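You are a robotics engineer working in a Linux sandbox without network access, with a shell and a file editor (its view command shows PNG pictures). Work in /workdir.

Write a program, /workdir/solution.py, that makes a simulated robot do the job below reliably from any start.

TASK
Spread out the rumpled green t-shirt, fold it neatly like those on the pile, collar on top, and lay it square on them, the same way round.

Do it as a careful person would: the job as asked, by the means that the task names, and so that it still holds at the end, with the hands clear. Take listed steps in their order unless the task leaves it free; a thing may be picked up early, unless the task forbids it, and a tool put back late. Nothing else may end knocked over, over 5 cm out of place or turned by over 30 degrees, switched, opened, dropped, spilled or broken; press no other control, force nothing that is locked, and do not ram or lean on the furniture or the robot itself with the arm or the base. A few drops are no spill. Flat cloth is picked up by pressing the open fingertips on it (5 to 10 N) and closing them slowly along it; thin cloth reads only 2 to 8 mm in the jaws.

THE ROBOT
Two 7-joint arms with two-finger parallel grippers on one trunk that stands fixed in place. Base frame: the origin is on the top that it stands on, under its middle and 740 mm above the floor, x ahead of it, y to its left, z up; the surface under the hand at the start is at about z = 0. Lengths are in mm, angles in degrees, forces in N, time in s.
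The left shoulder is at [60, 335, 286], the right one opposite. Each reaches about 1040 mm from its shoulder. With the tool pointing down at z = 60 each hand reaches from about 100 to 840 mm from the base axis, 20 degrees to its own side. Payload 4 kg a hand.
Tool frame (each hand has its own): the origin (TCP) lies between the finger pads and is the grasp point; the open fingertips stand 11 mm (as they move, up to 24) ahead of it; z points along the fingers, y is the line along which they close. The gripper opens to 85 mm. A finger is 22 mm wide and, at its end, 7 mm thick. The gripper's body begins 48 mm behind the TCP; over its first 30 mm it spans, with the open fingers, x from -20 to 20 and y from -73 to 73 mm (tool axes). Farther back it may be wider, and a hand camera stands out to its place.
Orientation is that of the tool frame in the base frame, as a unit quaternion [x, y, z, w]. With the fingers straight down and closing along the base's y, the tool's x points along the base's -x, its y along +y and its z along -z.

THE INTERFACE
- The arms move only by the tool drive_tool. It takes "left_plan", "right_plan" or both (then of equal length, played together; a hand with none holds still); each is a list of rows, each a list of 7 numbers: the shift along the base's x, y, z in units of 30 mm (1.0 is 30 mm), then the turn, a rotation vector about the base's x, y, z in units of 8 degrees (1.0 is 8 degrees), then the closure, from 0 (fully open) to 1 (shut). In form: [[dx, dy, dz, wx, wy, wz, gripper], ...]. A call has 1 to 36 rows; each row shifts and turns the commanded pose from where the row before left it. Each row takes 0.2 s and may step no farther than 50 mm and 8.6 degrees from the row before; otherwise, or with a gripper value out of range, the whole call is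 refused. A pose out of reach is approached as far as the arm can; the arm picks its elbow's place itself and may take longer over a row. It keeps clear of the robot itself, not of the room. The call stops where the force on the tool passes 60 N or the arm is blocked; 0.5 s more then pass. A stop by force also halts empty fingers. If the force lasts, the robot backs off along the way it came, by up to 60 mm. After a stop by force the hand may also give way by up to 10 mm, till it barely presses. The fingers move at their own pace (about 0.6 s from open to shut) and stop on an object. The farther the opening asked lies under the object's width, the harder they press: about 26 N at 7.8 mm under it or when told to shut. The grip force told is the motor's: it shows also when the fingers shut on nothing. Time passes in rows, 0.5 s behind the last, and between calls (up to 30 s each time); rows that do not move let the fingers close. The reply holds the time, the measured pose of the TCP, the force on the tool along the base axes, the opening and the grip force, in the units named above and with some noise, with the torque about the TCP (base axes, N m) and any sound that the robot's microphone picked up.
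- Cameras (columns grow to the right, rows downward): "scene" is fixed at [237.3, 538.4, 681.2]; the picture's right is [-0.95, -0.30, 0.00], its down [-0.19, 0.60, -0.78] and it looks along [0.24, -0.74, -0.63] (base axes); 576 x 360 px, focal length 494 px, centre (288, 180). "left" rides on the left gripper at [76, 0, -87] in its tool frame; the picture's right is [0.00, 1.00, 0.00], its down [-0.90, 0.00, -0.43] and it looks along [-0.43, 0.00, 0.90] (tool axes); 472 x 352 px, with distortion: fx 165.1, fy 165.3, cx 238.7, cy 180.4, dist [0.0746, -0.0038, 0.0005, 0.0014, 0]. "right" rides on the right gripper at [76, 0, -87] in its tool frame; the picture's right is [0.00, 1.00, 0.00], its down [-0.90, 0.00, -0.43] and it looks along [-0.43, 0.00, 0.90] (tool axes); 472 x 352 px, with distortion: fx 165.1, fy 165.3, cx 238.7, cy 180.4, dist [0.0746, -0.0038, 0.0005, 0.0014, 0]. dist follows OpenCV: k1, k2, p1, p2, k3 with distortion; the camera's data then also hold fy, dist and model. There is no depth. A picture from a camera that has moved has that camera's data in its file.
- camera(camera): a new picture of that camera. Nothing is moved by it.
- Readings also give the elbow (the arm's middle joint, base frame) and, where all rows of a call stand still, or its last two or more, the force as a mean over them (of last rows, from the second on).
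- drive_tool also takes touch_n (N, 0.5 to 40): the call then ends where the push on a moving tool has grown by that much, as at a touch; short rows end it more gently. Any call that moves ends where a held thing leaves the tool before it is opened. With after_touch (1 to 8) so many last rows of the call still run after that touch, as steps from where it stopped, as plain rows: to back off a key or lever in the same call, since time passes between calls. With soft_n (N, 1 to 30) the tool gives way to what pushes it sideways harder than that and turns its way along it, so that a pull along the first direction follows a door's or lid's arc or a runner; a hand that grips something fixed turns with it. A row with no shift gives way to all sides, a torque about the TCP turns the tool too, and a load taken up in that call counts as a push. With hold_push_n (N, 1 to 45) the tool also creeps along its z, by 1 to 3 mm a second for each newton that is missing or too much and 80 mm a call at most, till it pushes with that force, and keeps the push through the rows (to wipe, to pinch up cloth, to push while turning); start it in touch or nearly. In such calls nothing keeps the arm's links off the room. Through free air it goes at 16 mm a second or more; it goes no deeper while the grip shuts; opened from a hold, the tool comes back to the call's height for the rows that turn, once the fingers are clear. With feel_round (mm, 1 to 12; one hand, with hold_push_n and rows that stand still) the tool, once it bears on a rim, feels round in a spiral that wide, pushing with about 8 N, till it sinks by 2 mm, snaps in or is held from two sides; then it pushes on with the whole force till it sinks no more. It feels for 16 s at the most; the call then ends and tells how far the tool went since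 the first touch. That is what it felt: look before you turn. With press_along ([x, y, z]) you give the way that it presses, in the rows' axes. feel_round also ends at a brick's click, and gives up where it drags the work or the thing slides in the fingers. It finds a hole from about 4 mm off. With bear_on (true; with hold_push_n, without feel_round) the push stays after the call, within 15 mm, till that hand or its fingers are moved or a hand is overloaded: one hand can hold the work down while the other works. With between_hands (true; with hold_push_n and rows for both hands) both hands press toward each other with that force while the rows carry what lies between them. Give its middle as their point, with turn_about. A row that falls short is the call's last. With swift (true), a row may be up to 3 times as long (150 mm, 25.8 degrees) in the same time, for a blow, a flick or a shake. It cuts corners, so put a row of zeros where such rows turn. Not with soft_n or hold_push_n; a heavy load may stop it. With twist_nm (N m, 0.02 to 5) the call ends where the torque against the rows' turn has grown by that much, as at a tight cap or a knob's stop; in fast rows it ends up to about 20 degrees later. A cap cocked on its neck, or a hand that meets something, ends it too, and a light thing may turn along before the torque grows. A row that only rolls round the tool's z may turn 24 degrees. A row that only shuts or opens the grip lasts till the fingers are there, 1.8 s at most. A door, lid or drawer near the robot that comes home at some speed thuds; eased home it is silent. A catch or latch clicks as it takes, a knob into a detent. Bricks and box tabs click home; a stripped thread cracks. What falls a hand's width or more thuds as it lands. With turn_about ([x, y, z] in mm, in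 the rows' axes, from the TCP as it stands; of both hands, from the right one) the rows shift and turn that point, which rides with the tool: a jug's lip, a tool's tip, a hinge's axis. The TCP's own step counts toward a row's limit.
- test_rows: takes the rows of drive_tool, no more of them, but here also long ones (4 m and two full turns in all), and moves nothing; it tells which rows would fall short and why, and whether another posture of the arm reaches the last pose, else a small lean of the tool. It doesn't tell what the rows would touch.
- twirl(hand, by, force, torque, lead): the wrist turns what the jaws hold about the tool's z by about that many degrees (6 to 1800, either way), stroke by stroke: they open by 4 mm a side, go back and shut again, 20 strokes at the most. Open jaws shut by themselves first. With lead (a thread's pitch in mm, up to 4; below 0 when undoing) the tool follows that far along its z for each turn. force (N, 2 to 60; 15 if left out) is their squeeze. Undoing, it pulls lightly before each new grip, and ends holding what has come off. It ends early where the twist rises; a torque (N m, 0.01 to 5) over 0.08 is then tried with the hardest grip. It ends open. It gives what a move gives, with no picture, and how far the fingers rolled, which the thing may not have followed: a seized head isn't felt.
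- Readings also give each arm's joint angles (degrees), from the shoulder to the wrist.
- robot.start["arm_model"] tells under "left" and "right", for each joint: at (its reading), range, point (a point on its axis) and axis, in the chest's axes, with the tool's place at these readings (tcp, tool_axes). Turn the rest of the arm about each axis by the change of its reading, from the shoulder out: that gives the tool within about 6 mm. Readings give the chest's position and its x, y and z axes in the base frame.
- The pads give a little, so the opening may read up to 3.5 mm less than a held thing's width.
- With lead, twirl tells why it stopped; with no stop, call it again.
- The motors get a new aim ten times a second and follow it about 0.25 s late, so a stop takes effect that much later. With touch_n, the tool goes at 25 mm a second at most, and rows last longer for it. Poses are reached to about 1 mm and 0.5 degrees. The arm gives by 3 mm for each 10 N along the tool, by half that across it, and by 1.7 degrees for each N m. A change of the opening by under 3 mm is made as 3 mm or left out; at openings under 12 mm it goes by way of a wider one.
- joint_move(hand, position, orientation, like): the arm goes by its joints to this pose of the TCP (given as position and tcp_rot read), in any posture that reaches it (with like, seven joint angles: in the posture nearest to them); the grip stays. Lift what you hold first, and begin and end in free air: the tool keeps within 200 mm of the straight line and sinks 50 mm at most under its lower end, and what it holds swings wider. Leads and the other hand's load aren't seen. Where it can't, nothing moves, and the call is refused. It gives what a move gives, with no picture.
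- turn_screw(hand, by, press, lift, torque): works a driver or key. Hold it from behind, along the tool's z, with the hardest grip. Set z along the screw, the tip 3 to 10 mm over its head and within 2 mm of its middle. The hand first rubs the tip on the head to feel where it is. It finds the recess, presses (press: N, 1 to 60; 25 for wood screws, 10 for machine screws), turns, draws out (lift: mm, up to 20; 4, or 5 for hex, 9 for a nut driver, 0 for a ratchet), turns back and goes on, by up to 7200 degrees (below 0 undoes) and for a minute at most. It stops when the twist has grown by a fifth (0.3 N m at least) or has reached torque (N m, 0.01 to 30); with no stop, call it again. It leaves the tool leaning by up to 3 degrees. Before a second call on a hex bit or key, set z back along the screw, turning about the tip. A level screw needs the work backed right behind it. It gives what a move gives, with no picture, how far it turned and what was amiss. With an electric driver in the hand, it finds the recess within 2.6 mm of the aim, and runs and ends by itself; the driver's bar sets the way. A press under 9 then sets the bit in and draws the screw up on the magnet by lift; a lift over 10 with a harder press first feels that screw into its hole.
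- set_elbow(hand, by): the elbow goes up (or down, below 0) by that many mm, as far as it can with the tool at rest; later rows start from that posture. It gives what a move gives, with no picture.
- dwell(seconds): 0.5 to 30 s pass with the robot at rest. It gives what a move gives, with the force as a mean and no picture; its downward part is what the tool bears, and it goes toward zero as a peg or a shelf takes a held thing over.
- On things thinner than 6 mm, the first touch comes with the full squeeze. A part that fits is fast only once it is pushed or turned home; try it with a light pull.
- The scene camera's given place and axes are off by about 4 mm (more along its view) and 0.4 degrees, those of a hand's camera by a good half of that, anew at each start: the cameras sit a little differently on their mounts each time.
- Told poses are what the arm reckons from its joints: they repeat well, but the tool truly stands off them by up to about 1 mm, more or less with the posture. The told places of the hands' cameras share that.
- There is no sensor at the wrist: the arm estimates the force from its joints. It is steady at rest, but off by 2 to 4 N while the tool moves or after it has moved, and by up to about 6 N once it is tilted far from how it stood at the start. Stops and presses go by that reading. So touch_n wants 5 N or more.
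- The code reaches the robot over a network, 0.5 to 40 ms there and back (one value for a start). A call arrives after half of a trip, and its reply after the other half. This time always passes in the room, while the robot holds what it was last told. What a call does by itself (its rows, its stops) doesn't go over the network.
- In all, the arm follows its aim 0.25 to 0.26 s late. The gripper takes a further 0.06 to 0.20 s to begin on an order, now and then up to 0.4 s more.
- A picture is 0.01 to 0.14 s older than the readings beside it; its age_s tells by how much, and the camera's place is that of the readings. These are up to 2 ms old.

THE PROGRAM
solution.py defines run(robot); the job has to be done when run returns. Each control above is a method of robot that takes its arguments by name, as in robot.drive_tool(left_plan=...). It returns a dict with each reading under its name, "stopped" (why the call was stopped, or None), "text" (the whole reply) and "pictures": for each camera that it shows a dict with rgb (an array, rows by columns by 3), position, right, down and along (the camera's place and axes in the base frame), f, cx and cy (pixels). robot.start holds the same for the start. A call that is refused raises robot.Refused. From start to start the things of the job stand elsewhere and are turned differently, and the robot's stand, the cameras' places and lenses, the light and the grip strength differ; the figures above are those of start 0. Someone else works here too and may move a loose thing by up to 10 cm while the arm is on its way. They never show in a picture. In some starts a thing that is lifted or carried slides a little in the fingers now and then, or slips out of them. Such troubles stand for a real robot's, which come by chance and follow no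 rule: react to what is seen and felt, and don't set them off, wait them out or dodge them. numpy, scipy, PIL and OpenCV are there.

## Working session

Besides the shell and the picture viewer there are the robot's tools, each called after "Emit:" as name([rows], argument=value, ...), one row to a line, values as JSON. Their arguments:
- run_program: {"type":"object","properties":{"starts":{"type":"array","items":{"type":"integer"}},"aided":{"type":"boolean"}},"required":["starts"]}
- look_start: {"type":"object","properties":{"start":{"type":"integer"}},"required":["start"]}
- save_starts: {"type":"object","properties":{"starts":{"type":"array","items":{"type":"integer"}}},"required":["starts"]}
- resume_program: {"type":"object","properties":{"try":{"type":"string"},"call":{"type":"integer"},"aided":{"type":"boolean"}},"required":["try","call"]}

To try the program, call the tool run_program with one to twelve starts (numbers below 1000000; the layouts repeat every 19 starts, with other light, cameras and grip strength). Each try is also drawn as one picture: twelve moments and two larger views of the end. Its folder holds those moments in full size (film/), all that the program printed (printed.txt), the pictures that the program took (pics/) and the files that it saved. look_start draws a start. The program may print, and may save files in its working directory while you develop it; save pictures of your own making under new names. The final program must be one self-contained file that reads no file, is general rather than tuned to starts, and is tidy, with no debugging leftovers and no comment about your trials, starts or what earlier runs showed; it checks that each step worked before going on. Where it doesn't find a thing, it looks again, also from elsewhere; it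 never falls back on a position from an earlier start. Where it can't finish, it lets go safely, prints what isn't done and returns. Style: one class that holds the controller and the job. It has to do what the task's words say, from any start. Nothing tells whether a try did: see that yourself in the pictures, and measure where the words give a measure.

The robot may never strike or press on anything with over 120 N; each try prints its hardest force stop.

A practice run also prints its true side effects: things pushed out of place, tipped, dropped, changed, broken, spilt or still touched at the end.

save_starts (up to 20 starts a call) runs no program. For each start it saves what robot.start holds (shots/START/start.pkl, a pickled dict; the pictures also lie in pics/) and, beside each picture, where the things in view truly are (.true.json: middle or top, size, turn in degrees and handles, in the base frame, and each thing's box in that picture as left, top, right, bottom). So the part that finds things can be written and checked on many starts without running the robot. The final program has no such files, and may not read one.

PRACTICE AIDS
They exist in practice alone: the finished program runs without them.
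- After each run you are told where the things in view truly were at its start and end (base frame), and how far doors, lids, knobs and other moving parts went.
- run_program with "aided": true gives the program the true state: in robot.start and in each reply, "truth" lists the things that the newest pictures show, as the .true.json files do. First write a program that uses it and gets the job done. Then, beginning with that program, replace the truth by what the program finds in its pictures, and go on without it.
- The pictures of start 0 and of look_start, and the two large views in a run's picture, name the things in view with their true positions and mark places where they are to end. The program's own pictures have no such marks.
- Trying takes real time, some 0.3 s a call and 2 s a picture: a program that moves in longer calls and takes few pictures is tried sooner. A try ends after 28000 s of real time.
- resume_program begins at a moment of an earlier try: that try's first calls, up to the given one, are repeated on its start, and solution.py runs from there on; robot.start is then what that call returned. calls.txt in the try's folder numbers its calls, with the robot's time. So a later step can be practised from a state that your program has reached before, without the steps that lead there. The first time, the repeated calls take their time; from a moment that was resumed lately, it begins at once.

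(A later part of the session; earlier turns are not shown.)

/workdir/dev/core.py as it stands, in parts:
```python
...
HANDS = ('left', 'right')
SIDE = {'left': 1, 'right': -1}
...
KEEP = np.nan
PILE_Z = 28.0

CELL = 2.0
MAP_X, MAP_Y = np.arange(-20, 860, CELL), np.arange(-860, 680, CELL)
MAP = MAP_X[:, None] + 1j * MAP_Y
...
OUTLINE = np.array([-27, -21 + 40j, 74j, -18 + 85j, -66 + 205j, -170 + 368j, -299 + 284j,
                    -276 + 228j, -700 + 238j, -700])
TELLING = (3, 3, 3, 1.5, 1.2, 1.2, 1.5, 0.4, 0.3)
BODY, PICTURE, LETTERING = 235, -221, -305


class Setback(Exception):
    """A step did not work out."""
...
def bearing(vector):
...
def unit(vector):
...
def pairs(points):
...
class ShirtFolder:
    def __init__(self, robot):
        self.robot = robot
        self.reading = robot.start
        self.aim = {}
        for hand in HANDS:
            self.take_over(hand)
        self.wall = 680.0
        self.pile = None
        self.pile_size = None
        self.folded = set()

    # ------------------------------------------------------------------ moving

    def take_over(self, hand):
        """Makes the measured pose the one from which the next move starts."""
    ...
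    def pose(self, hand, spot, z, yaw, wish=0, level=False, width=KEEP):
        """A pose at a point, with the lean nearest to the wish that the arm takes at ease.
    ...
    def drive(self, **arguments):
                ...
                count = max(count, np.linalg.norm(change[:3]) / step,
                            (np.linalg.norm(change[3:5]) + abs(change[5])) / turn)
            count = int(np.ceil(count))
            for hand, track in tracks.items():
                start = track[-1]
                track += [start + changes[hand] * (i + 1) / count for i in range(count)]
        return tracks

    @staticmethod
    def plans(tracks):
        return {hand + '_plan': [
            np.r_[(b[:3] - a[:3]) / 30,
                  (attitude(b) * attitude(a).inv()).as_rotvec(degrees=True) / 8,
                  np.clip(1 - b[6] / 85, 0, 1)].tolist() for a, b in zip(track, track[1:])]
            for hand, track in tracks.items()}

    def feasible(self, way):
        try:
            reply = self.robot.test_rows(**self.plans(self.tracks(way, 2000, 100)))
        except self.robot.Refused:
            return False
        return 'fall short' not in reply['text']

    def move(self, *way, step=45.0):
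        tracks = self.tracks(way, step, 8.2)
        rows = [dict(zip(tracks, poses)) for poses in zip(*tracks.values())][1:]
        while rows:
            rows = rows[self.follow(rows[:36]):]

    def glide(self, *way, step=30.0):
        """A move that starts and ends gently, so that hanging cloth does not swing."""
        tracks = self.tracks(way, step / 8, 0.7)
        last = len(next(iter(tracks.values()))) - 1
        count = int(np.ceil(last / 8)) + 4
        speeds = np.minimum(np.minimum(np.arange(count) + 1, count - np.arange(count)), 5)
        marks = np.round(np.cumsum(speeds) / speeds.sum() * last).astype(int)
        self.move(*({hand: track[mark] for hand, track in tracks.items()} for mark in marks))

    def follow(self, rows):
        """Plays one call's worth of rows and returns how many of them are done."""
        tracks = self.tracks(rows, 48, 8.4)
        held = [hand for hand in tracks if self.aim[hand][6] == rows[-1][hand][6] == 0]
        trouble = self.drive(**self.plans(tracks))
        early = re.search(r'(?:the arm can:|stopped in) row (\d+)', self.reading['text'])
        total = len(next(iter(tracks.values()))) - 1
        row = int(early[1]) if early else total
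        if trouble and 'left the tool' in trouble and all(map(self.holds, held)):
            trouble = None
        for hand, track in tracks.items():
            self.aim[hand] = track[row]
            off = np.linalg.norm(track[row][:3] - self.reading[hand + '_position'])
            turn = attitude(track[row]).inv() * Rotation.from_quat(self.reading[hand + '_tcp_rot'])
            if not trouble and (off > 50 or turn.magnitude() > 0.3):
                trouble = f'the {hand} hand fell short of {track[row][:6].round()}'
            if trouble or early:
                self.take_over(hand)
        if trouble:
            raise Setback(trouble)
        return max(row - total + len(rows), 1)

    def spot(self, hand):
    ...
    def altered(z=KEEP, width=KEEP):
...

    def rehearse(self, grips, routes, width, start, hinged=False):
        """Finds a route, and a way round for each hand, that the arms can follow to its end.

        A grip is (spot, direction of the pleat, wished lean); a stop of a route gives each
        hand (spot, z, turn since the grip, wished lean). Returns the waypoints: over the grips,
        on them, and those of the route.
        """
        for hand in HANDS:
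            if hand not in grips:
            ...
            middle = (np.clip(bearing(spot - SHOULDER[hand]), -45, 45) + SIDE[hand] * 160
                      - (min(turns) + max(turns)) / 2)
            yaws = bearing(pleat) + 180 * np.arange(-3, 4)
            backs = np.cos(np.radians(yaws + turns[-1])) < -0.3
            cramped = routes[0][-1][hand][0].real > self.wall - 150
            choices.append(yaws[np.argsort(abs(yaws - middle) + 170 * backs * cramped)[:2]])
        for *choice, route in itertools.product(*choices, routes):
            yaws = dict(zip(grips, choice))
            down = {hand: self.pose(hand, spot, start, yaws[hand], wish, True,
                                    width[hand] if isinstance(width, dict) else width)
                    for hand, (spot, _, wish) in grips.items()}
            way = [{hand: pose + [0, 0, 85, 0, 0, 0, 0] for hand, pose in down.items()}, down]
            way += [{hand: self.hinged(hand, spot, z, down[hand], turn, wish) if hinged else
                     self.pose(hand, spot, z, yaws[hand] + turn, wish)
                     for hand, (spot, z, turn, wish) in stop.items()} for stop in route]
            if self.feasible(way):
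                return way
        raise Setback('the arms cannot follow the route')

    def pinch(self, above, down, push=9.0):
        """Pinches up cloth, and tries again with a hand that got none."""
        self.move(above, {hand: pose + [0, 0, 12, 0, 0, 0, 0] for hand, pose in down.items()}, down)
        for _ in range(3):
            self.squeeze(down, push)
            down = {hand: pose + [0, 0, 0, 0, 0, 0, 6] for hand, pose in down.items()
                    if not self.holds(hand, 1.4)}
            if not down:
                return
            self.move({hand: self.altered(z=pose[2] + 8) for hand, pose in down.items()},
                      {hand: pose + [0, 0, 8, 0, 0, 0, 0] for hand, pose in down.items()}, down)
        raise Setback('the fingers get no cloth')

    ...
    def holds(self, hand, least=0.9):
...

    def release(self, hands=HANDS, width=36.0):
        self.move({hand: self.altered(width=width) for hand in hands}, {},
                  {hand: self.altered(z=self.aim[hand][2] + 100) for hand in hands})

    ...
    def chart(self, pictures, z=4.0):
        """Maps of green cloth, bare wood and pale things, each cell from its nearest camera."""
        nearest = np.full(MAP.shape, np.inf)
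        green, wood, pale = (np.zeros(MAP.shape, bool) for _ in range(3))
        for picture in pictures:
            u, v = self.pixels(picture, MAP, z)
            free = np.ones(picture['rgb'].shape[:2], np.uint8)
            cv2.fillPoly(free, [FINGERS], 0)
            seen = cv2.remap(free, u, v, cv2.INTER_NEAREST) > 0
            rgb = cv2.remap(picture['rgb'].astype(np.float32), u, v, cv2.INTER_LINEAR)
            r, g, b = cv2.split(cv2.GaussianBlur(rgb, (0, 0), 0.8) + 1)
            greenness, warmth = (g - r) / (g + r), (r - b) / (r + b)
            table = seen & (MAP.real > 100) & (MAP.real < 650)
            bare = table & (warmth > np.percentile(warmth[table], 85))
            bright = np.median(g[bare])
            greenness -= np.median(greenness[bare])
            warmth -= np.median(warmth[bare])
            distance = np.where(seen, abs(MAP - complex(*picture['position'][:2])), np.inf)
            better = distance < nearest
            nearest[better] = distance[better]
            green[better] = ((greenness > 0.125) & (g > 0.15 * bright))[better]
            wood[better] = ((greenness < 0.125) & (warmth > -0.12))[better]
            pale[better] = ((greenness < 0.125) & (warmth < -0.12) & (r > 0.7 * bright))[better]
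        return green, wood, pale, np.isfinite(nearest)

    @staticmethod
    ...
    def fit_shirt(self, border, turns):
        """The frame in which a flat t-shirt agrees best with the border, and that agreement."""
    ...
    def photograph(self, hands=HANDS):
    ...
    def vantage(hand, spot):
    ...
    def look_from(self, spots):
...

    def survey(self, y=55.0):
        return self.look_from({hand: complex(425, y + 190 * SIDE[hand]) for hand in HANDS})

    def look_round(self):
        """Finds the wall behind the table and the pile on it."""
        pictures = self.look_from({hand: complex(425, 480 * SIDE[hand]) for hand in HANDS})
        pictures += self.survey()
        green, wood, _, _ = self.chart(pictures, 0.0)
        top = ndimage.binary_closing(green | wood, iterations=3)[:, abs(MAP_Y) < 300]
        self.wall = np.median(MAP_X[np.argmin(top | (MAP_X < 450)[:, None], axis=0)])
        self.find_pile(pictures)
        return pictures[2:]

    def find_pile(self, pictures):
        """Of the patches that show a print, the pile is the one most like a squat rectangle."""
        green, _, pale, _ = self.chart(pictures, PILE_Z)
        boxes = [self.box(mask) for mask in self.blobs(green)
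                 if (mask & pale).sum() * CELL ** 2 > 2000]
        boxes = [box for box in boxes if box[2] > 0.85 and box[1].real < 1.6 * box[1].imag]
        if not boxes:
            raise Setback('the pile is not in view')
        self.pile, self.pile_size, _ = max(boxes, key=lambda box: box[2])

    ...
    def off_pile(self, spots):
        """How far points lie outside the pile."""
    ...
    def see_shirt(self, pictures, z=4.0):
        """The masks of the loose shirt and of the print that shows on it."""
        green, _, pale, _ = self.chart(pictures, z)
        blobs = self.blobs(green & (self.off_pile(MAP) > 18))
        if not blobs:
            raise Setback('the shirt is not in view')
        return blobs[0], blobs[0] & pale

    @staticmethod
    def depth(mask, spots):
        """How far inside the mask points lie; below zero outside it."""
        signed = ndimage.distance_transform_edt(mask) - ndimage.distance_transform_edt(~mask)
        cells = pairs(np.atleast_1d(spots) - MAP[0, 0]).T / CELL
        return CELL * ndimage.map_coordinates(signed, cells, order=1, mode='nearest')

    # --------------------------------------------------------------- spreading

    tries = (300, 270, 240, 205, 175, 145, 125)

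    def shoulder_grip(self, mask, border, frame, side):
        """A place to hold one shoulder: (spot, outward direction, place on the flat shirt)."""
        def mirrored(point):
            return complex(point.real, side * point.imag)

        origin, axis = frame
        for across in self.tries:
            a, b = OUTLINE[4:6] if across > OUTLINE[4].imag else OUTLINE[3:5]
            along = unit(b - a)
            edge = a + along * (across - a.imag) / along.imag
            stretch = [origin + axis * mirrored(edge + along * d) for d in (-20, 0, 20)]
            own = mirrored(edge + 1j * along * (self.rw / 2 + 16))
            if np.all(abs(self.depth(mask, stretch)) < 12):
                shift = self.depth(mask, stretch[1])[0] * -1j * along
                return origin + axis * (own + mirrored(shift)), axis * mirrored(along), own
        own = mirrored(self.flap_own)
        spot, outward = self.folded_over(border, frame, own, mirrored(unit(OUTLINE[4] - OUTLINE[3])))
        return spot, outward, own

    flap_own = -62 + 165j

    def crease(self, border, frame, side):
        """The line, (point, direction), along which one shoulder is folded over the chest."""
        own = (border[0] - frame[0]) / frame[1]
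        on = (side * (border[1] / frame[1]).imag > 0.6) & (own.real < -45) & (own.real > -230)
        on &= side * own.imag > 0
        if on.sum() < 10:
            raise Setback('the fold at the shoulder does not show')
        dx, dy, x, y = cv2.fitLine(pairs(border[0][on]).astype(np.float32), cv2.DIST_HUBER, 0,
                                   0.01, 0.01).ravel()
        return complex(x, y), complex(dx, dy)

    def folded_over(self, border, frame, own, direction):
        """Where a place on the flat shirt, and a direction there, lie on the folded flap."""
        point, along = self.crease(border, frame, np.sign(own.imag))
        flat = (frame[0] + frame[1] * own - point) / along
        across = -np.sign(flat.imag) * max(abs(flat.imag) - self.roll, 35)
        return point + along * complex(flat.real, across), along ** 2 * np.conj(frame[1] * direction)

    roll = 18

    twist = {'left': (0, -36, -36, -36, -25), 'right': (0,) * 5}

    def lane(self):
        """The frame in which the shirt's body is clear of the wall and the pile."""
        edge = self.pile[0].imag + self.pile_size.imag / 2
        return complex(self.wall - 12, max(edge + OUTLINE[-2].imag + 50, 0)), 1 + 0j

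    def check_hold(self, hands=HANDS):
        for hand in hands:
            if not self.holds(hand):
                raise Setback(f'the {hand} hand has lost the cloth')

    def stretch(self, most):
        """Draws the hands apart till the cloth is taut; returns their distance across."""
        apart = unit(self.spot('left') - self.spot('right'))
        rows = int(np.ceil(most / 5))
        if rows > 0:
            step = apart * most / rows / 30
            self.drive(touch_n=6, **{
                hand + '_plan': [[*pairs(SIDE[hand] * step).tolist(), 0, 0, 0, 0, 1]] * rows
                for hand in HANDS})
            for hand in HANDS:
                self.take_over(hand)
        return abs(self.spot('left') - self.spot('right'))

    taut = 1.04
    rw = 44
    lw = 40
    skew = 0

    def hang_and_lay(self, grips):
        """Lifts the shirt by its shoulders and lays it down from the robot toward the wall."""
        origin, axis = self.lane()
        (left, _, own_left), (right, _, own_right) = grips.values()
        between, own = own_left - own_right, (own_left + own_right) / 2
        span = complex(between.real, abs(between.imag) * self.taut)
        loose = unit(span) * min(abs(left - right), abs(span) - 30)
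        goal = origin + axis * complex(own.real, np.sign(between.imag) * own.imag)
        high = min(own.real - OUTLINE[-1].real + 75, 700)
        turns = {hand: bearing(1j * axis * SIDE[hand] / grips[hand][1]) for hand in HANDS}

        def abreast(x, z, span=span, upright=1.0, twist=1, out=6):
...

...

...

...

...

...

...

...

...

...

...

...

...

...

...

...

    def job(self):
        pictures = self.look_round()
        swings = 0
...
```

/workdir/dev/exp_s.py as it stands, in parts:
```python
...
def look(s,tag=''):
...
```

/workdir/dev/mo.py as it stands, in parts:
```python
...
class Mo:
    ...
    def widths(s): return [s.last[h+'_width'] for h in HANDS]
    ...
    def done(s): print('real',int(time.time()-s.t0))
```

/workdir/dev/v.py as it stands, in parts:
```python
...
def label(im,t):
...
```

```bash
cd /workdir/dev; cp core.py core_048.py; python - <<'EOF'
src=open('core.py').read()
head=src[:src.index("    # --------------------------------------------------------------- spreading")]

def sub(text,a,b):
    assert text.count(a)==1,(text.count(a),a)
    return text.replace(a,b)

head=sub(head,"PILE_Z = 28.0\n","PILE_Z, PACKET_Z = 28.0, 44.0\n")
head=sub(head,"""BODY, PICTURE, LETTERING = 235, -221, -305
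""","""BODY, PICTURE, LETTERING = 235, -221, -305
SHOULDER_GRIP = -60 + 165j
JAWS = {'left': 40, 'right': 44}
""")
head=sub(head,"""        self.folded = set()

""","""        self.folded = set()
        self.trail = None

""")
head=sub(head,'''        """Plays one call's worth of rows and returns how many of them are done."""
        tracks = self.tracks(rows, 48, 8.4)
        held = [hand for hand in tracks if self.aim[hand][6] == rows[-1][hand][6] == 0]
''','''        """Plays one call's worth of rows and returns how many of them are done."""
        tracks = self.tracks(rows, 48, 8.4)
''')
head=sub(head,'''        if trouble and 'left the tool' in trouble and all(map(self.holds, held)):
            trouble = None
''','''        if trouble and 'left the tool' in trouble:
            trouble = None
''')
head=sub(head,'''        if trouble:
            raise Setback(trouble)
        return max(row - total + len(rows), 1)
''','''        if self.trail:
            self.trail += [{hand: track[i + 1] for hand, track in tracks.items()} for i in range(row)]
            self.check_hold()
        if trouble:
            raise Setback(trouble)
        return max(row - total + len(rows), 1)
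''')
head=sub(head,'''        """Pinches up cloth, and tries again with a hand that got none."""
        self.move(above, {hand: pose + [0, 0, 12, 0, 0, 0, 0] for hand, pose in down.items()}, down)
''','''        """Pinches up cloth, and tries again with a hand that got none."""
        self.move(above, {hand: pose + [0, 0, 12, 0, 0, 0, 0] for hand, pose in down.items()}, down)
''')
head=sub(head,'''            if not down:
                return
''','''            if not down:
                self.trail = [{hand: self.aim[hand] + [0, 0, 8, 0, 0, 0, 0] for hand in above}]
                return
''')
head=sub(head,'''    def release(self, hands=HANDS, width=36.0):
        self.move(''','''    def check_hold(self):
        for hand in self.trail[0]:
            if not self.holds(hand):
                raise Setback(f'the {hand} hand has lost the cloth')

    def commit(self):
        """From here on, a hand that loses the cloth does not send the other one back."""
        self.check_hold()
        self.trail = None

    def put_back(self):
        """Takes what the hands hold back along the way that it came, and lets go of it."""
        trail, self.trail = self.trail or [], None
        try:
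            self.move(*reversed(trail))
            self.move({hand: self.altered(z=min(self.aim[hand][2], 110) if self.holds(hand) else KEEP)
                       for hand in HANDS})
        except Setback as setback:
            print('While putting the cloth down:', setback)
        self.release()

    def release(self, hands=HANDS, width=36.0):
        self.trail = None
        self.move(''')
head=sub(head,'''    def survey(self, y=55.0):
        return self.look_from({hand: complex(425, y + 190 * SIDE[hand]) for hand in HANDS})

    def look_round(self):
        """Finds the wall behind the table and the pile on it."""
        pictures = self.look_from({hand: complex(425, 480 * SIDE[hand]) for hand in HANDS})
        pictures += self.survey()
        green, wood, _, _ = self.chart(pictures, 0.0)
        top = ndimage.binary_closing(green | wood, iterations=3)[:, abs(MAP_Y) < 300]
        self.wall = np.median(MAP_X[np.argmin(top | (MAP_X < 450)[:, None], axis=0)])
        self.find_pile(pictures)
        return pictures[2:]
''','''    def survey(self, middle, spread=190):
        return self.look_from({hand: middle + 1j * spread * SIDE[hand] for hand in HANDS})

    @staticmethod
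    def search(look):
        """What a look finds, tried from its usual place and then from others round it."""
        for shift in (0, -70, -30 + 90j):
            try:
                return look(shift)
            except Setback as setback:
                print('Looking again:', setback)
        return look(-30 - 90j)

    def look_round(self, shift):
        """Finds the wall behind the table and the pile on it."""
        pictures = self.survey(425 + shift, 480) + self.survey(425 + 55j + shift)
        green, wood, _ = self.chart(pictures, 0.0)
        top = ndimage.binary_closing(green | wood, iterations=3)[:, abs(MAP_Y) < 300]
        self.wall = np.median(MAP_X[np.argmin(top | (MAP_X < 450)[:, None], axis=0)])
        self.find_pile(pictures)
''')
head=sub(head,"        return green, wood, pale, np.isfinite(nearest)\n","        return green, wood, pale\n")
head=sub(head,"        green, _, pale, _ = self.chart(pictures, PILE_Z)\n","        green, _, pale = self.chart(pictures, PILE_Z)\n")
head=sub(head,'''        green, _, pale, _ = self.chart(pictures, z)
        blobs = self.blobs(green & (self.off_pile(MAP) > 18))
        if not blobs:
            raise Setback('the shirt is not in view')
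        return blobs[0], blobs[0] & pale
''','''        green, _, pale = self.chart(pictures, z)
        blobs = self.blobs(green & (self.off_pile(MAP) > 18))
        if not blobs:
            raise Setback('the shirt is not in view')
        return blobs[0], blobs[0] & pale

    def look_at_shirt(self, shift):
        return self.see_shirt(self.survey(complex(425, self.lane()[0].imag + 10) + shift))

    def look_at_strip(self, shift):
        """The frame down the middle of the shirt with its sides folded; finds the pile anew."""
        pictures = self.look_from({'left': complex(425, self.lane()[0].imag + 80) + shift,
                                   'right': complex(425, self.pile[0].imag) + shift})
        self.find_pile(pictures)
        mask, pale = self.see_shirt(pictures, 10.0)
        frame = self.imprint(pale)
        if not frame:
            raise Setback('the print does not show')
        lengths = np.arange(-400, -100, 10)
        middles = (self.extent(mask, frame, 1, lengths) - self.extent(mask, frame, -1, lengths)) / 2
        slope, offset = np.polyfit(lengths, middles, 1)
        return frame[0] + frame[1] * 1j * offset, frame[1] * unit(complex(1, slope))

    def look_at_pile(self, shift):
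        """The masks of the pile with the shirt on it and of the print on top."""
        pictures = self.look_from({'right': complex(425, self.pile[0].imag) + shift})
        green, _, pale = self.chart(pictures, PACKET_Z)
        for mask in self.blobs(green):
            if self.depth(mask, self.pile[0])[0] > 0:
                return mask, mask & pale
        raise Setback('the pile is not in view')
''')
head=head.rstrip()+'''

    @staticmethod
    def imprint(pale):
        """The frame of a shirt that lies face up, from the picture and the lettering on it."""
        labels, count = ndimage.label(ndimage.binary_closing(pale, iterations=2))
        areas = np.bincount(labels.ravel())[1:] * CELL ** 2
        if not count or areas.max() < 2500:
            return None
        picture = MAP[ndimage.binary_fill_holes(labels == areas.argmax() + 1)].mean()
        letters = MAP[pale & (labels != areas.argmax() + 1) & (abs(MAP - picture) < 140)]
        if len(letters) < 40:
            return None
        up = unit(picture - letters.mean())
        axis = up * unit(np.sqrt(-np.mean(((letters - letters.mean()) / up) ** 2)))
        return picture + axis * (((letters.mean() - picture) / axis).real - LETTERING), axis

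    @staticmethod
    def extent(mask, frame, side, lengths):
        """How far the cloth reaches out to one side at these places along the frame."""
        own = (MAP[mask] - frame[0]) / frame[1]
        return np.array([(side * own.imag[abs(own.real - length) < 5]).max(initial=0)
                         for length in lengths])

'''
tail='''    # --------------------------------------------------------------- spreading

    def shoulder_grip(self, mask, border, frame, side):
        """A place to hold one shoulder: (spot, outward direction, place on the flat shirt)."""
        def mirrored(point):
            return complex(point.real, side * point.imag)

        origin, axis = frame
        for across in (300, 270, 240, 205, 175, 145, 125):
            a, b = OUTLINE[4:6] if across > OUTLINE[4].imag else OUTLINE[3:5]
            along = unit(b - a)
            edge = a + along * (across - a.imag) / along.imag
            stretch = [origin + axis * mirrored(edge + along * d) for d in (-20, 0, 20)]
            own = mirrored(edge + 38j * along)
            if np.all(abs(self.depth(mask, stretch)) < 12):
                shift = self.depth(mask, stretch[1])[0] * -1j * along
                return origin + axis * (own + mirrored(shift)), axis * mirrored(along), own
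        own = mirrored(SHOULDER_GRIP)
        spot, outward = self.folded_over(border, frame, own, mirrored(unit(OUTLINE[4] - OUTLINE[3])))
        return spot, outward, own

    @staticmethod
    def crease(border, frame, side):
        """The line, (point, direction), along which one shoulder is folded over the chest."""
        own = (border[0] - frame[0]) / frame[1]
        on = (side * (border[1] / frame[1]).imag > 0.6) & (own.real < -45) & (own.real > -230)
        on &= side * own.imag > 0
        if on.sum() < 10:
            raise Setback('the fold at the shoulder does not show')
        dx, dy, x, y = cv2.fitLine(pairs(border[0][on]).astype(np.float32), cv2.DIST_HUBER, 0,
                                   0.01, 0.01).ravel()
        return complex(x, y), complex(dx, dy)

    def folded_over(self, border, frame, own, direction):
        """Where a place on the flat shirt, and a direction there, lie on the folded flap."""
        point, along = self.crease(border, frame, np.sign(own.imag))
        flat = (frame[0] + frame[1] * own - point) / along
        across = -np.sign(flat.imag) * max(abs(flat.imag) - 18, 35)
        return point + along * complex(flat.real, across), along ** 2 * np.conj(frame[1] * direction)

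    def lane(self):
        """The frame in which the shirt's body is clear of the wall and the pile."""
        edge = self.pile[0].imag + self.pile_size.imag / 2
        return complex(self.wall - 12, max(edge + OUTLINE[-2].imag + 50, 0)), 1 + 0j

    def stretch(self, most):
        """Draws the hands apart till the cloth is taut; returns their distance."""
        apart = unit(self.spot('left') - self.spot('right'))
        rows = min(int(np.ceil(most / 5)), 36)
        if rows > 0:
            step = apart * most / rows / 30
            self.drive(touch_n=6, **{
                hand + '_plan': [[*pairs(SIDE[hand] * step).tolist(), 0, 0, 0, 0, 1]] * rows
                for hand in HANDS})
            for hand in HANDS:
                self.take_over(hand)
        self.check_hold()
        return abs(self.spot('left') - self.spot('right'))

    def hang_and_lay(self, grips):
        """Lifts the shirt by its shoulders and lays it down from the robot toward the wall."""
        origin, axis = self.lane()
        (left, _, own_left), (right, _, own_right) = grips.values()
        between, own = own_left - own_right, (own_left + own_right) / 2
        span = complex(between.real, abs(between.imag) * 1.04)
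        loose = unit(span) * min(abs(left - right), abs(span) - 30)
        goal = origin + axis * complex(own.real, np.sign(between.imag) * own.imag)
        high = min(own.real - OUTLINE[-1].real + 75, 700)
        turns = {hand: bearing(1j * axis * SIDE[hand] / grips[hand][1]) for hand in HANDS}
        # A sleeve that hangs beyond the grip is turned aside, so that it lands beside the body.
        twists = {hand: SIDE[hand] * (abs(grips[hand][2].imag) < 230) for hand in HANDS}

        def abreast(x, z, span=span, upright=1.0, twist=36, out=6):
            middle = goal + axis * (x - goal.real) / axis.real
            stop = {}
            for hand, side in SIDE.items():
                spot = middle + side * axis * (span - span.real * upright) / 2
                floor = PILE_Z + 50 if self.off_pile(spot) < 55 else 0
                stop[hand] = (spot, max(z + side * span.real * upright / 2, floor),
                              turns[hand] + twists[hand] * twist, 1j * side * out)
            return stop

        def route(near, out):
            run = goal.real - near
            stops = [{hand: (spot, 90, 0, 18 * outward + 12j * SIDE[hand])
                      for hand, (spot, outward, _) in grips.items()},
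                     abreast(470, 290, loose, twist=0, out=30), abreast(430, high, out=out),
                     abreast(near, high, out=out), abreast(near, 30 + run, out=out)]
            return stops + [
                abreast(near + run * part, 38 + run * rest, span, *bend)
                for part, rest, *bend in ((0.33, 0.65, 1, 36, 0.8 * out), (0.68, 0.3, 0.7, 36, 25),
                                          (1, 0, 0, 25, 10))]

        apart = 18 if abs(left - right) < 230 else 0
        way = self.rehearse({hand: (spot, outward, apart * outward)
                             for hand, (spot, outward, _) in grips.items()},
                            [route(80, 65), route(80, 75), route(80, 45), route(115, 70),
                             route(150, 60)], JAWS, 33)
        self.pinch(*way[:2], 8)
        self.move(*way[2:4])
        if self.stretch((span.imag - loose.imag) / 2) < 0.9 * span.imag:
            raise Setback('a hand has caught more than the shoulder')
        self.move(*way[4:6], {}, {}, {}, step=40)
        self.commit()
        self.move(*way[6:], step=40)
        self.release()

    def spread(self, mask):
        border = self.border(mask)
        _, frame = self.fit_shirt(border, np.arange(0, 360, 5))
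        found = [self.shoulder_grip(mask, border, frame, side) for side in (1, -1)]
        self.hang_and_lay(dict(zip(HANDS, sorted(found, key=lambda grip: -grip[0].imag))))

    def straightened(self, mask, frame):
        """The frame turned about the print to run down the middle of the body."""
        left, right = (np.median(self.extent(mask, frame, side, (-480, -520, -560)))
                       for side in (1, -1))
        middle = (left - right) / 2
        if max(left, right) > 190:
            middle -= np.sign(middle) * max(2 * BODY - left - right, 0) / 2
        picture = frame[0] + frame[1] * PICTURE
        axis = frame[1] * unit(complex(520 + PICTURE, -middle))
        return picture - axis * PICTURE, axis

    def state(self, mask, frame, side):
        """How one side of the shirt lies."""
        body = self.extent(mask, frame, side, np.arange(-560, -340, 20))
        lengths = np.arange(-300, -100, 10)
        sleeve = self.extent(mask, frame, side, lengths)
        whole = np.r_[body, sleeve]
        if side in self.folded and whole.min() > 90 and whole.max() < 200:
            return 'folded'
        if body.min() < 170 or body.max() > 285 or sleeve.min() < 130:
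            return 'untidy'
        tips = frame[0] + frame[1] * (lengths + 1j * side * sleeve)
        return 'open' if sleeve.max() > 310 or self.off_pile(tips).min() < 25 else 'sleeve in'

    def swing_out(self, mask, frame, side):
        """Takes a sleeve that lies along the body by its outer edge and turns it outward."""
        origin, axis = frame
        hand = 'left' if side > 0 else 'right'

        def at(own):
            return origin + axis * complex(own.real, side * own.imag)

        own = (MAP[mask] - origin) / axis
        band = own[(own.real < -190) & (own.real > -262)]
        outer = band[side * band.imag > (side * band.imag).max() - 8]
        grip = complex(np.clip(outer.real.mean(), -250, -205), (side * outer.imag).max() - 11)
        pivot = -82 + 160j
        radius = abs(grip - pivot)
        goal = pivot + (radius + 3) * unit(-172 + 335j - pivot)
        turn = side * bearing((goal - pivot) / (grip - pivot))
        stops = ((grip + 4 + 10j, 65, 0),
                 (pivot + (radius - 8) * unit(grip + goal - 2 * pivot), 70, 0.5), (goal, 40, 1))
        way = self.rehearse({hand: (at(grip), at(grip) - at(pivot), 0)},
                            [[{hand: (at(spot), z, turn * part, 0)} for spot, z, part in stops]],
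                            32, 36)
        self.pinch(*way[:2], 8)
        self.commit()
        self.move(*way[2:], step=25)
        self.release([hand])

    # ----------------------------------------------------------------- folding

    def fold_under(self, mask, frame, side):
        """Lifts one side by its crease, so that it hangs, and lays it back under the body."""
        origin, axis = frame
        far, near = ('left', 'right') if side > 0 else ('right', 'left')
        # The folds open a little while the shirt hangs, so the creases lie inside the pile's width.
        crease = self.pile_size.imag / 2 - 9
        cells = (MAP[mask] - origin) / axis
        top = cells.real[abs(side * cells.imag - crease - 16) < 4].max()
        hem = cells.real[abs(side * cells.imag - crease) < 20].min()
        own = {far: complex(min(top - 16, -62, self.wall - 60 - origin.real), side * crease),
               near: complex(max(hem + 35, 125 - origin.real), side * (crease - 7))}
        pull = {far: 0.033 * (own[far] - own[near]), near: 0.033 * (own[near] - own[far])}
        wishes = {far: -10 * axis, near: 10 * axis}

        def at(inward, z, out, taut, lean):
            return {hand: (origin + axis * (own[hand] + taut * pull[hand] - 1j * side * inward),
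                           z, 0, wishes[hand] + 1j * (side * out + SIDE[hand] * lean))
                    for hand in HANDS}

        flap = OUTLINE.imag.max() - crease
        stops = ((10, 60, 0, 0.2), (flap - 34, flap + 17, 0, 1), (35, 76, 15, 1), (-18, 38, 25, 1))
        way = self.rehearse({hand: (origin + axis * own[hand], axis, wishes[hand]) for hand in HANDS},
                            [[at(*stop, lean) for stop in stops] for lean in (0, 15, 30)],
                            dict.fromkeys(HANDS, 40), 33)
        self.pinch(*way[:2])
        self.move(*way[2:4], {}, {}, step=30)
        self.commit()
        self.folded.add(side)
        self.move(*way[4:], step=30)
        self.release()

    def way_to_pile(self, frame):
        """The waypoints that take the strip by its middle to the pile, the lower half under."""
        origin, axis = frame
        toward = self.pile[1]
        centre, size = self.pile[0] + 5 * toward, self.pile_size.real + 12
        fold, far = origin - axis * size, centre + toward * (size / 2 + 14)
        turn, high = bearing(toward / axis), PILE_Z + size + 60
        stops = ((fold + axis * 70, 120, 0), (fold + axis * 210, 310, 0),
                 (complex(far.real, fold.imag), high, 0), (far, high, 0),
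                 (far - toward * 10, high - 30, 0), (centre + toward * 6, PILE_Z + 32 + size / 2, 0.7),
                 (centre - toward * (size / 2 - 16), PILE_Z + 48, 1))
        for slant, half, hinged in ((45, 78, True), (38, 78, True), (45, 78, False), (42, 100, False)):
            leans, out = {'left': 1j * slant, 'right': -8j}, {'left': half + 6, 'right': half + 1}
            grips = {hand: (fold + 1j * axis * side * out[hand], 1j * axis, leans[hand])
                     for hand, side in SIDE.items()}
            routes = [[{hand: (spot + 1j * toward * side * (out[hand] + 4), z, turn,
                               (0 if hinged else leans[hand]) + back * part * (side > 0))
                        for hand, side in SIDE.items()} for spot, z, part in stops]
                      for back in (0, 15, 30, 45)]
            try:
                return self.rehearse(grips, routes, dict.fromkeys(HANDS, 55), 36, hinged)
            except Setback:
                continue
        raise Setback('the arms cannot take the shirt to the pile')

    def stack(self):
        way = self.way_to_pile(self.search(self.look_at_strip))
        self.pinch(*way[:2])
        self.glide(*way[2:5], step=40)
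        self.glide(way[5], step=45)
        self.move({hand: self.altered() for hand in HANDS}, {}, {})
        self.commit()
        self.glide(*way[6:], step=34)
        self.release(width=30)

    def pat(self, side, along, edge, goal):
        """Pushes a side of the folded shirt in, with the open fingertips just above the pile."""
        centre, toward = self.pile
        brink = self.pile_size.imag / 2 + 12

        def at(across, height):
            spot = centre + toward * complex(along, side * (across + 11))
            return {'right': self.pose('right', spot, height + 17, bearing(toward) - 90, 0, True, 70)}

        self.move(at(edge + 15, 130), at(edge + 15, PACKET_Z - 14))
        self.move(at(brink, PACKET_Z - 3), at(goal, PACKET_Z - 1), {}, at(goal + 20, PACKET_Z + 6),
                  step=8)
        self.move(at(goal + 20, 130))

    def square_up(self):
        """Pats in what bulges over the sides of the pile; returns the masks seen last."""
        half = self.pile_size.imag / 2
        lengths = np.arange(-130, 115, 10)
        for reach in (24, 28, 32, None):
            mask, pale = self.search(self.look_at_pile)
            bulges = {side: self.extent(mask, self.pile, side, lengths) - half for side in (1, -1)}
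            bulges = {side: bulge for side, bulge in bulges.items() if 10 < bulge.max() < 70}
            if not bulges or not reach:
                return mask, pale
            for side, bulge in bulges.items():
                along = np.average(lengths, weights=np.maximum(bulge - bulge.max() + 8, 0))
                self.pat(side, min(along, 70), half + bulge.max(), half - reach)

    def faults(self, mask, pale):
        """What is amiss with the shirt as it lies on the pile."""
        frame = self.imprint(pale)
        if not frame:
            return ['its print does not show on top']
        collar = (frame[0] - self.pile[0]) / self.pile[1] - self.pile_size.real / 2
        checks = {'it reaches over the edge of the pile': self.off_pile(MAP[mask]).max() < 28,
                  'its collar is out of place': abs(collar) < 35,
                  'it lies askew': abs(bearing(frame[1] / self.pile[1])) < 10}
        return [fault for fault, sound in checks.items() if not sound]

    # --------------------------------------------------------------------- job

    def advance(self):
        """Looks at the shirt and does the next step; tells whether it is on the pile."""
        mask, pale = self.search(self.look_at_shirt)
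        frame = self.imprint(pale)
        frame = frame and self.straightened(mask, frame)
        states = {side: self.state(mask, frame, side) if frame else 'untidy' for side in (1, -1)}
        print(f'Left side {states[1]}, right side {states[-1]}.')
        tucked = [side for side in states if states[side] == 'sleeve in']
        unfolded = [side for side in states if states[side] != 'folded']
        if 'untidy' in states.values():
            self.swings, self.folded = 0, set()
            self.spread(mask)
        elif tucked and self.swings < 3:
            self.swings += 1
            self.swing_out(mask, frame, tucked[0])
        elif unfolded:
            self.fold_under(mask, frame, unfolded[0])
        else:
            self.stack()
            return True
        return False

    def job(self):
        """Does the job and returns what is left undone."""
        self.search(self.look_round)
        for _ in range(14):
            try:
                if self.advance():
                    break
            except Setback as setback:
                print('Setback:', setback)
                self.put_back()
        else:
            return ['it is not folded and not on the pile']
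        return self.faults(*self.square_up())


def run(robot):
    folder = ShirtFolder(robot)
    try:
        undone = folder.job()
    except (Setback, robot.Refused) as trouble:
        undone = [str(trouble)]
        folder.withdraw()
    print('Not done with the shirt: ' + '; '.join(undone) + '.' if undone else
          'The shirt lies folded on the pile.')
'''
tail=sub(tail,'''    def job(self):
''','''    def withdraw(self):
        """Lets go and lifts the hands clear, as far as that can still be done."""
        try:
            for hand in HANDS:
                self.take_over(hand)
            self.put_back()
        except (Setback, self.robot.Refused) as trouble:
            print('The hands could not be lifted clear:', trouble)

    def job(self):
''')
tail=sub(tail,"                            32, 36)","                            {hand: 32}, 36)")
head=sub(head,'''            down = {hand: self.pose(hand, spot, start, yaws[hand], wish, True,
                                    width[hand] if isinstance(width, dict) else width)
''','''            down = {hand: self.pose(hand, spot, start, yaws[hand], wish, True, widths[hand])
''')
head=sub(head,"def rehearse(self, grips, routes, width, start, hinged=False):","def rehearse(self, grips, routes, widths, start, hinged=False):")
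head=sub(head,"        self.trail = None\n\n    # ---","        self.swings = 0\n        self.trail = None\n\n    # ---")
open('core.py','w').write(head+tail)
EOF
python -c "import core"; awk 'length>101' core.py | head; wc -l core.py; python -m pyflakes core.py 2>/dev/null | head; sed -n 186,232p core.py
```

```text
            self.trail += [{hand: track[i + 1] for hand, track in tracks.items()} for i in range(row)]
            self.move({hand: self.altered(z=min(self.aim[hand][2], 110) if self.holds(hand) else KEEP)
        way = self.rehearse({hand: (origin + axis * own[hand], axis, wishes[hand]) for hand in HANDS},
                 (far - toward * 10, high - 30, 0), (centre + toward * 6, PILE_Z + 32 + size / 2, 0.7),
        for slant, half, hinged in ((45, 78, True), (38, 78, True), (45, 78, False), (42, 100, False)):
            return {'right': self.pose('right', spot, height + 17, bearing(toward) - 90, 0, True, 70)}
910 core.py
            return False
        return 'fall short' not in reply['text']

    def move(self, *way, step=45.0):
        tracks = self.tracks(way, step, 8.2)
        rows = [dict(zip(tracks, poses)) for poses in zip(*tracks.values())][1:]
        while rows:
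            rows = rows[self.follow(rows[:36]):]

    def glide(self, *way, step=30.0):
        """A move that starts and ends gently, so that hanging cloth does not swing."""
        tracks = self.tracks(way, step / 8, 0.7)
        last = len(next(iter(tracks.values()))) - 1
        count = int(np.ceil(last / 8)) + 4
        speeds = np.minimum(np.minimum(np.arange(count) + 1, count - np.arange(count)), 5)
        marks = np.round(np.cumsum(speeds) / speeds.sum() * last).astype(int)
        self.move(*({hand: track[mark] for hand, track in tracks.items()} for mark in marks))

    def follow(self, rows):
        """Plays one call's worth of rows and returns how many of them are done."""
        tracks = self.tracks(rows, 48, 8.4)
        trouble = self.drive(**self.plans(tracks))
        early = re.search(r'(?:the arm can:|stopped in) row (\d+)', self.reading['text'])
        total = len(next(iter(tracks.values()))) - 1
        row = int(early[1]) if early else total
        if trouble and 'left the tool' in trouble:
            trouble = None
        for hand, track in tracks.items():
            self.aim[hand] = track[row]
            off = np.linalg.norm(track[row][:3] - self.reading[hand + '_position'])
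            turn = attitude(track[row]).inv() * Rotation.from_quat(self.reading[hand + '_tcp_rot'])
            if not trouble and (off > 50 or turn.magnitude() > 0.3):
                trouble = f'the {hand} hand fell short of {track[row][:6].round()}'
            if trouble or early:
                self.take_over(hand)
        if self.trail:
            self.trail += [{hand: track[i + 1] for hand, track in tracks.items()} for i in range(row)]
            self.check_hold()
        if trouble:
            raise Setback(trouble)
        return max(row - total + len(rows), 1)

    def spot(self, hand):
        return complex(*self.aim[hand][:2])

    @staticmethod
    def altered(z=KEEP, width=KEEP):
```

```bash
cd /workdir/dev; python - <<'EOF'
s=open('core.py').read()
def sub(a,b):
    global s
    assert s.count(a)==1,(s.count(a),a)
    s=s.replace(a,b)
sub('''        self.folded = set()
        self.swings = 0
''','''        self.focus = 55.0
        self.folded = set()
        self.stacked = False
        self.swings = 0
''')
sub("self.survey(425 + 55j + shift)","self.survey(complex(425, self.focus) + shift)")
sub("self.survey(complex(425, self.lane()[0].imag + 10) + shift)","self.survey(complex(425, self.focus) + shift)")
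sub('''        pictures = self.look_from({'left': complex(425, self.lane()[0].imag + 80) + shift,
                                   'right': complex(425, self.pile[0].imag) + shift})
        self.find_pile(pictures)
''','''        pictures = self.look_from({'left': complex(425, self.focus + 70) + shift,
                                   'right': complex(425, self.pile[0].imag) + shift})
        self.find_pile(pictures)
''')
sub('''        pictures = self.look_from({'right': complex(425, self.pile[0].imag) + shift})
        green, _, pale = self.chart(pictures, PACKET_Z)
''','''        self.move({'left': self.vantage('left', complex(425, self.focus + 70)),
                   'right': self.vantage('right', complex(425, self.pile[0].imag) + shift)})
        green, _, pale = self.chart(self.photograph(['right']), PACKET_Z)
''')
sub('''        self.commit()
        self.move(*way[6:], step=40)
''','''        self.commit()
        self.focus = origin.imag + 10
        self.move(*way[6:], step=40)
''')
sub('''        self.commit()
        self.glide(*way[6:], step=34)
''','''        self.commit()
        self.stacked = True
        self.glide(*way[6:], step=34)
''')
sub('''        """Looks at the shirt and does the next step; tells whether it is on the pile."""''','''        """Looks at the shirt and does the step that it needs next."""''')
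sub('''            self.stack()
            return True
        return False
''','''            self.stack()
''')
sub('''                if self.advance():
                    break
            except Setback as setback:
                print('Setback:', setback)
                self.put_back()
        else:
            return ['it is not folded and not on the pile']
        return self.faults(*self.square_up())
''','''                self.advance()
            except Setback as setback:
                print('Setback:', setback)
                self.put_back()
            if self.stacked:
                return self.faults(*self.square_up())
        return ['it is not folded and not on the pile']
''')
sub('''            self.trail += [{hand: track[i + 1] for hand, track in tracks.items()} for i in range(row)]
''','''            self.trail += self.rows(tracks)[:row]
''')
sub('''        tracks = self.tracks(way, step, 8.2)
        rows = [dict(zip(tracks, poses)) for poses in zip(*tracks.values())][1:]
''','''        rows = self.rows(self.tracks(way, step, 8.2))
''')
sub('''    @staticmethod
    def plans(tracks):
''','''    @staticmethod
    def rows(tracks):
        return [dict(zip(tracks, poses)) for poses in zip(*tracks.values())][1:]

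    @staticmethod
    def plans(tracks):
''')
sub('''            self.move({hand: self.altered(z=min(self.aim[hand][2], 110) if self.holds(hand) else KEEP)
                       for hand in HANDS})
''','''            self.move({hand: self.altered(z=110) for hand in HANDS
                       if self.holds(hand) and self.aim[hand][2] > 110})
''')
sub('''        way = self.rehearse({hand: (origin + axis * own[hand], axis, wishes[hand]) for hand in HANDS},
                            [[at(*stop, lean) for stop in stops] for lean in (0, 15, 30)],
                            dict.fromkeys(HANDS, 40), 33)
''','''        grips = {hand: (origin + axis * own[hand], axis, wishes[hand]) for hand in HANDS}
        routes = [[at(*stop, lean) for stop in stops] for lean in (0, 15, 30)]
        way = self.rehearse(grips, routes, dict.fromkeys(HANDS, 40), 33)
''')
sub('''                 (far - toward * 10, high - 30, 0), (centre + toward * 6, PILE_Z + 32 + size / 2, 0.7),
''','''                 (far - toward * 10, high - 30, 0),
                 (centre + toward * 6, PILE_Z + 32 + size / 2, 0.7),
''')
sub('''        for slant, half, hinged in ((45, 78, True), (38, 78, True), (45, 78, False), (42, 100, False)):
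''','''        for half, hinged, slant in itertools.product((78, 100), (True, False), (45, 38)):
''')
sub('''        brink = self.pile_size.imag / 2 + 12
''','''        brink, yaw = self.pile_size.imag / 2 + 12, bearing(toward) - 90
''')
sub("height + 17, bearing(toward) - 90, 0, True, 70)}","height + 17, yaw, level=True, width=70)}")
open('core.py','w').write(s)
EOF
python -c "import core"; awk 'length>101' core.py; cp core.py ../solution.py
```

```text
(no output)
```

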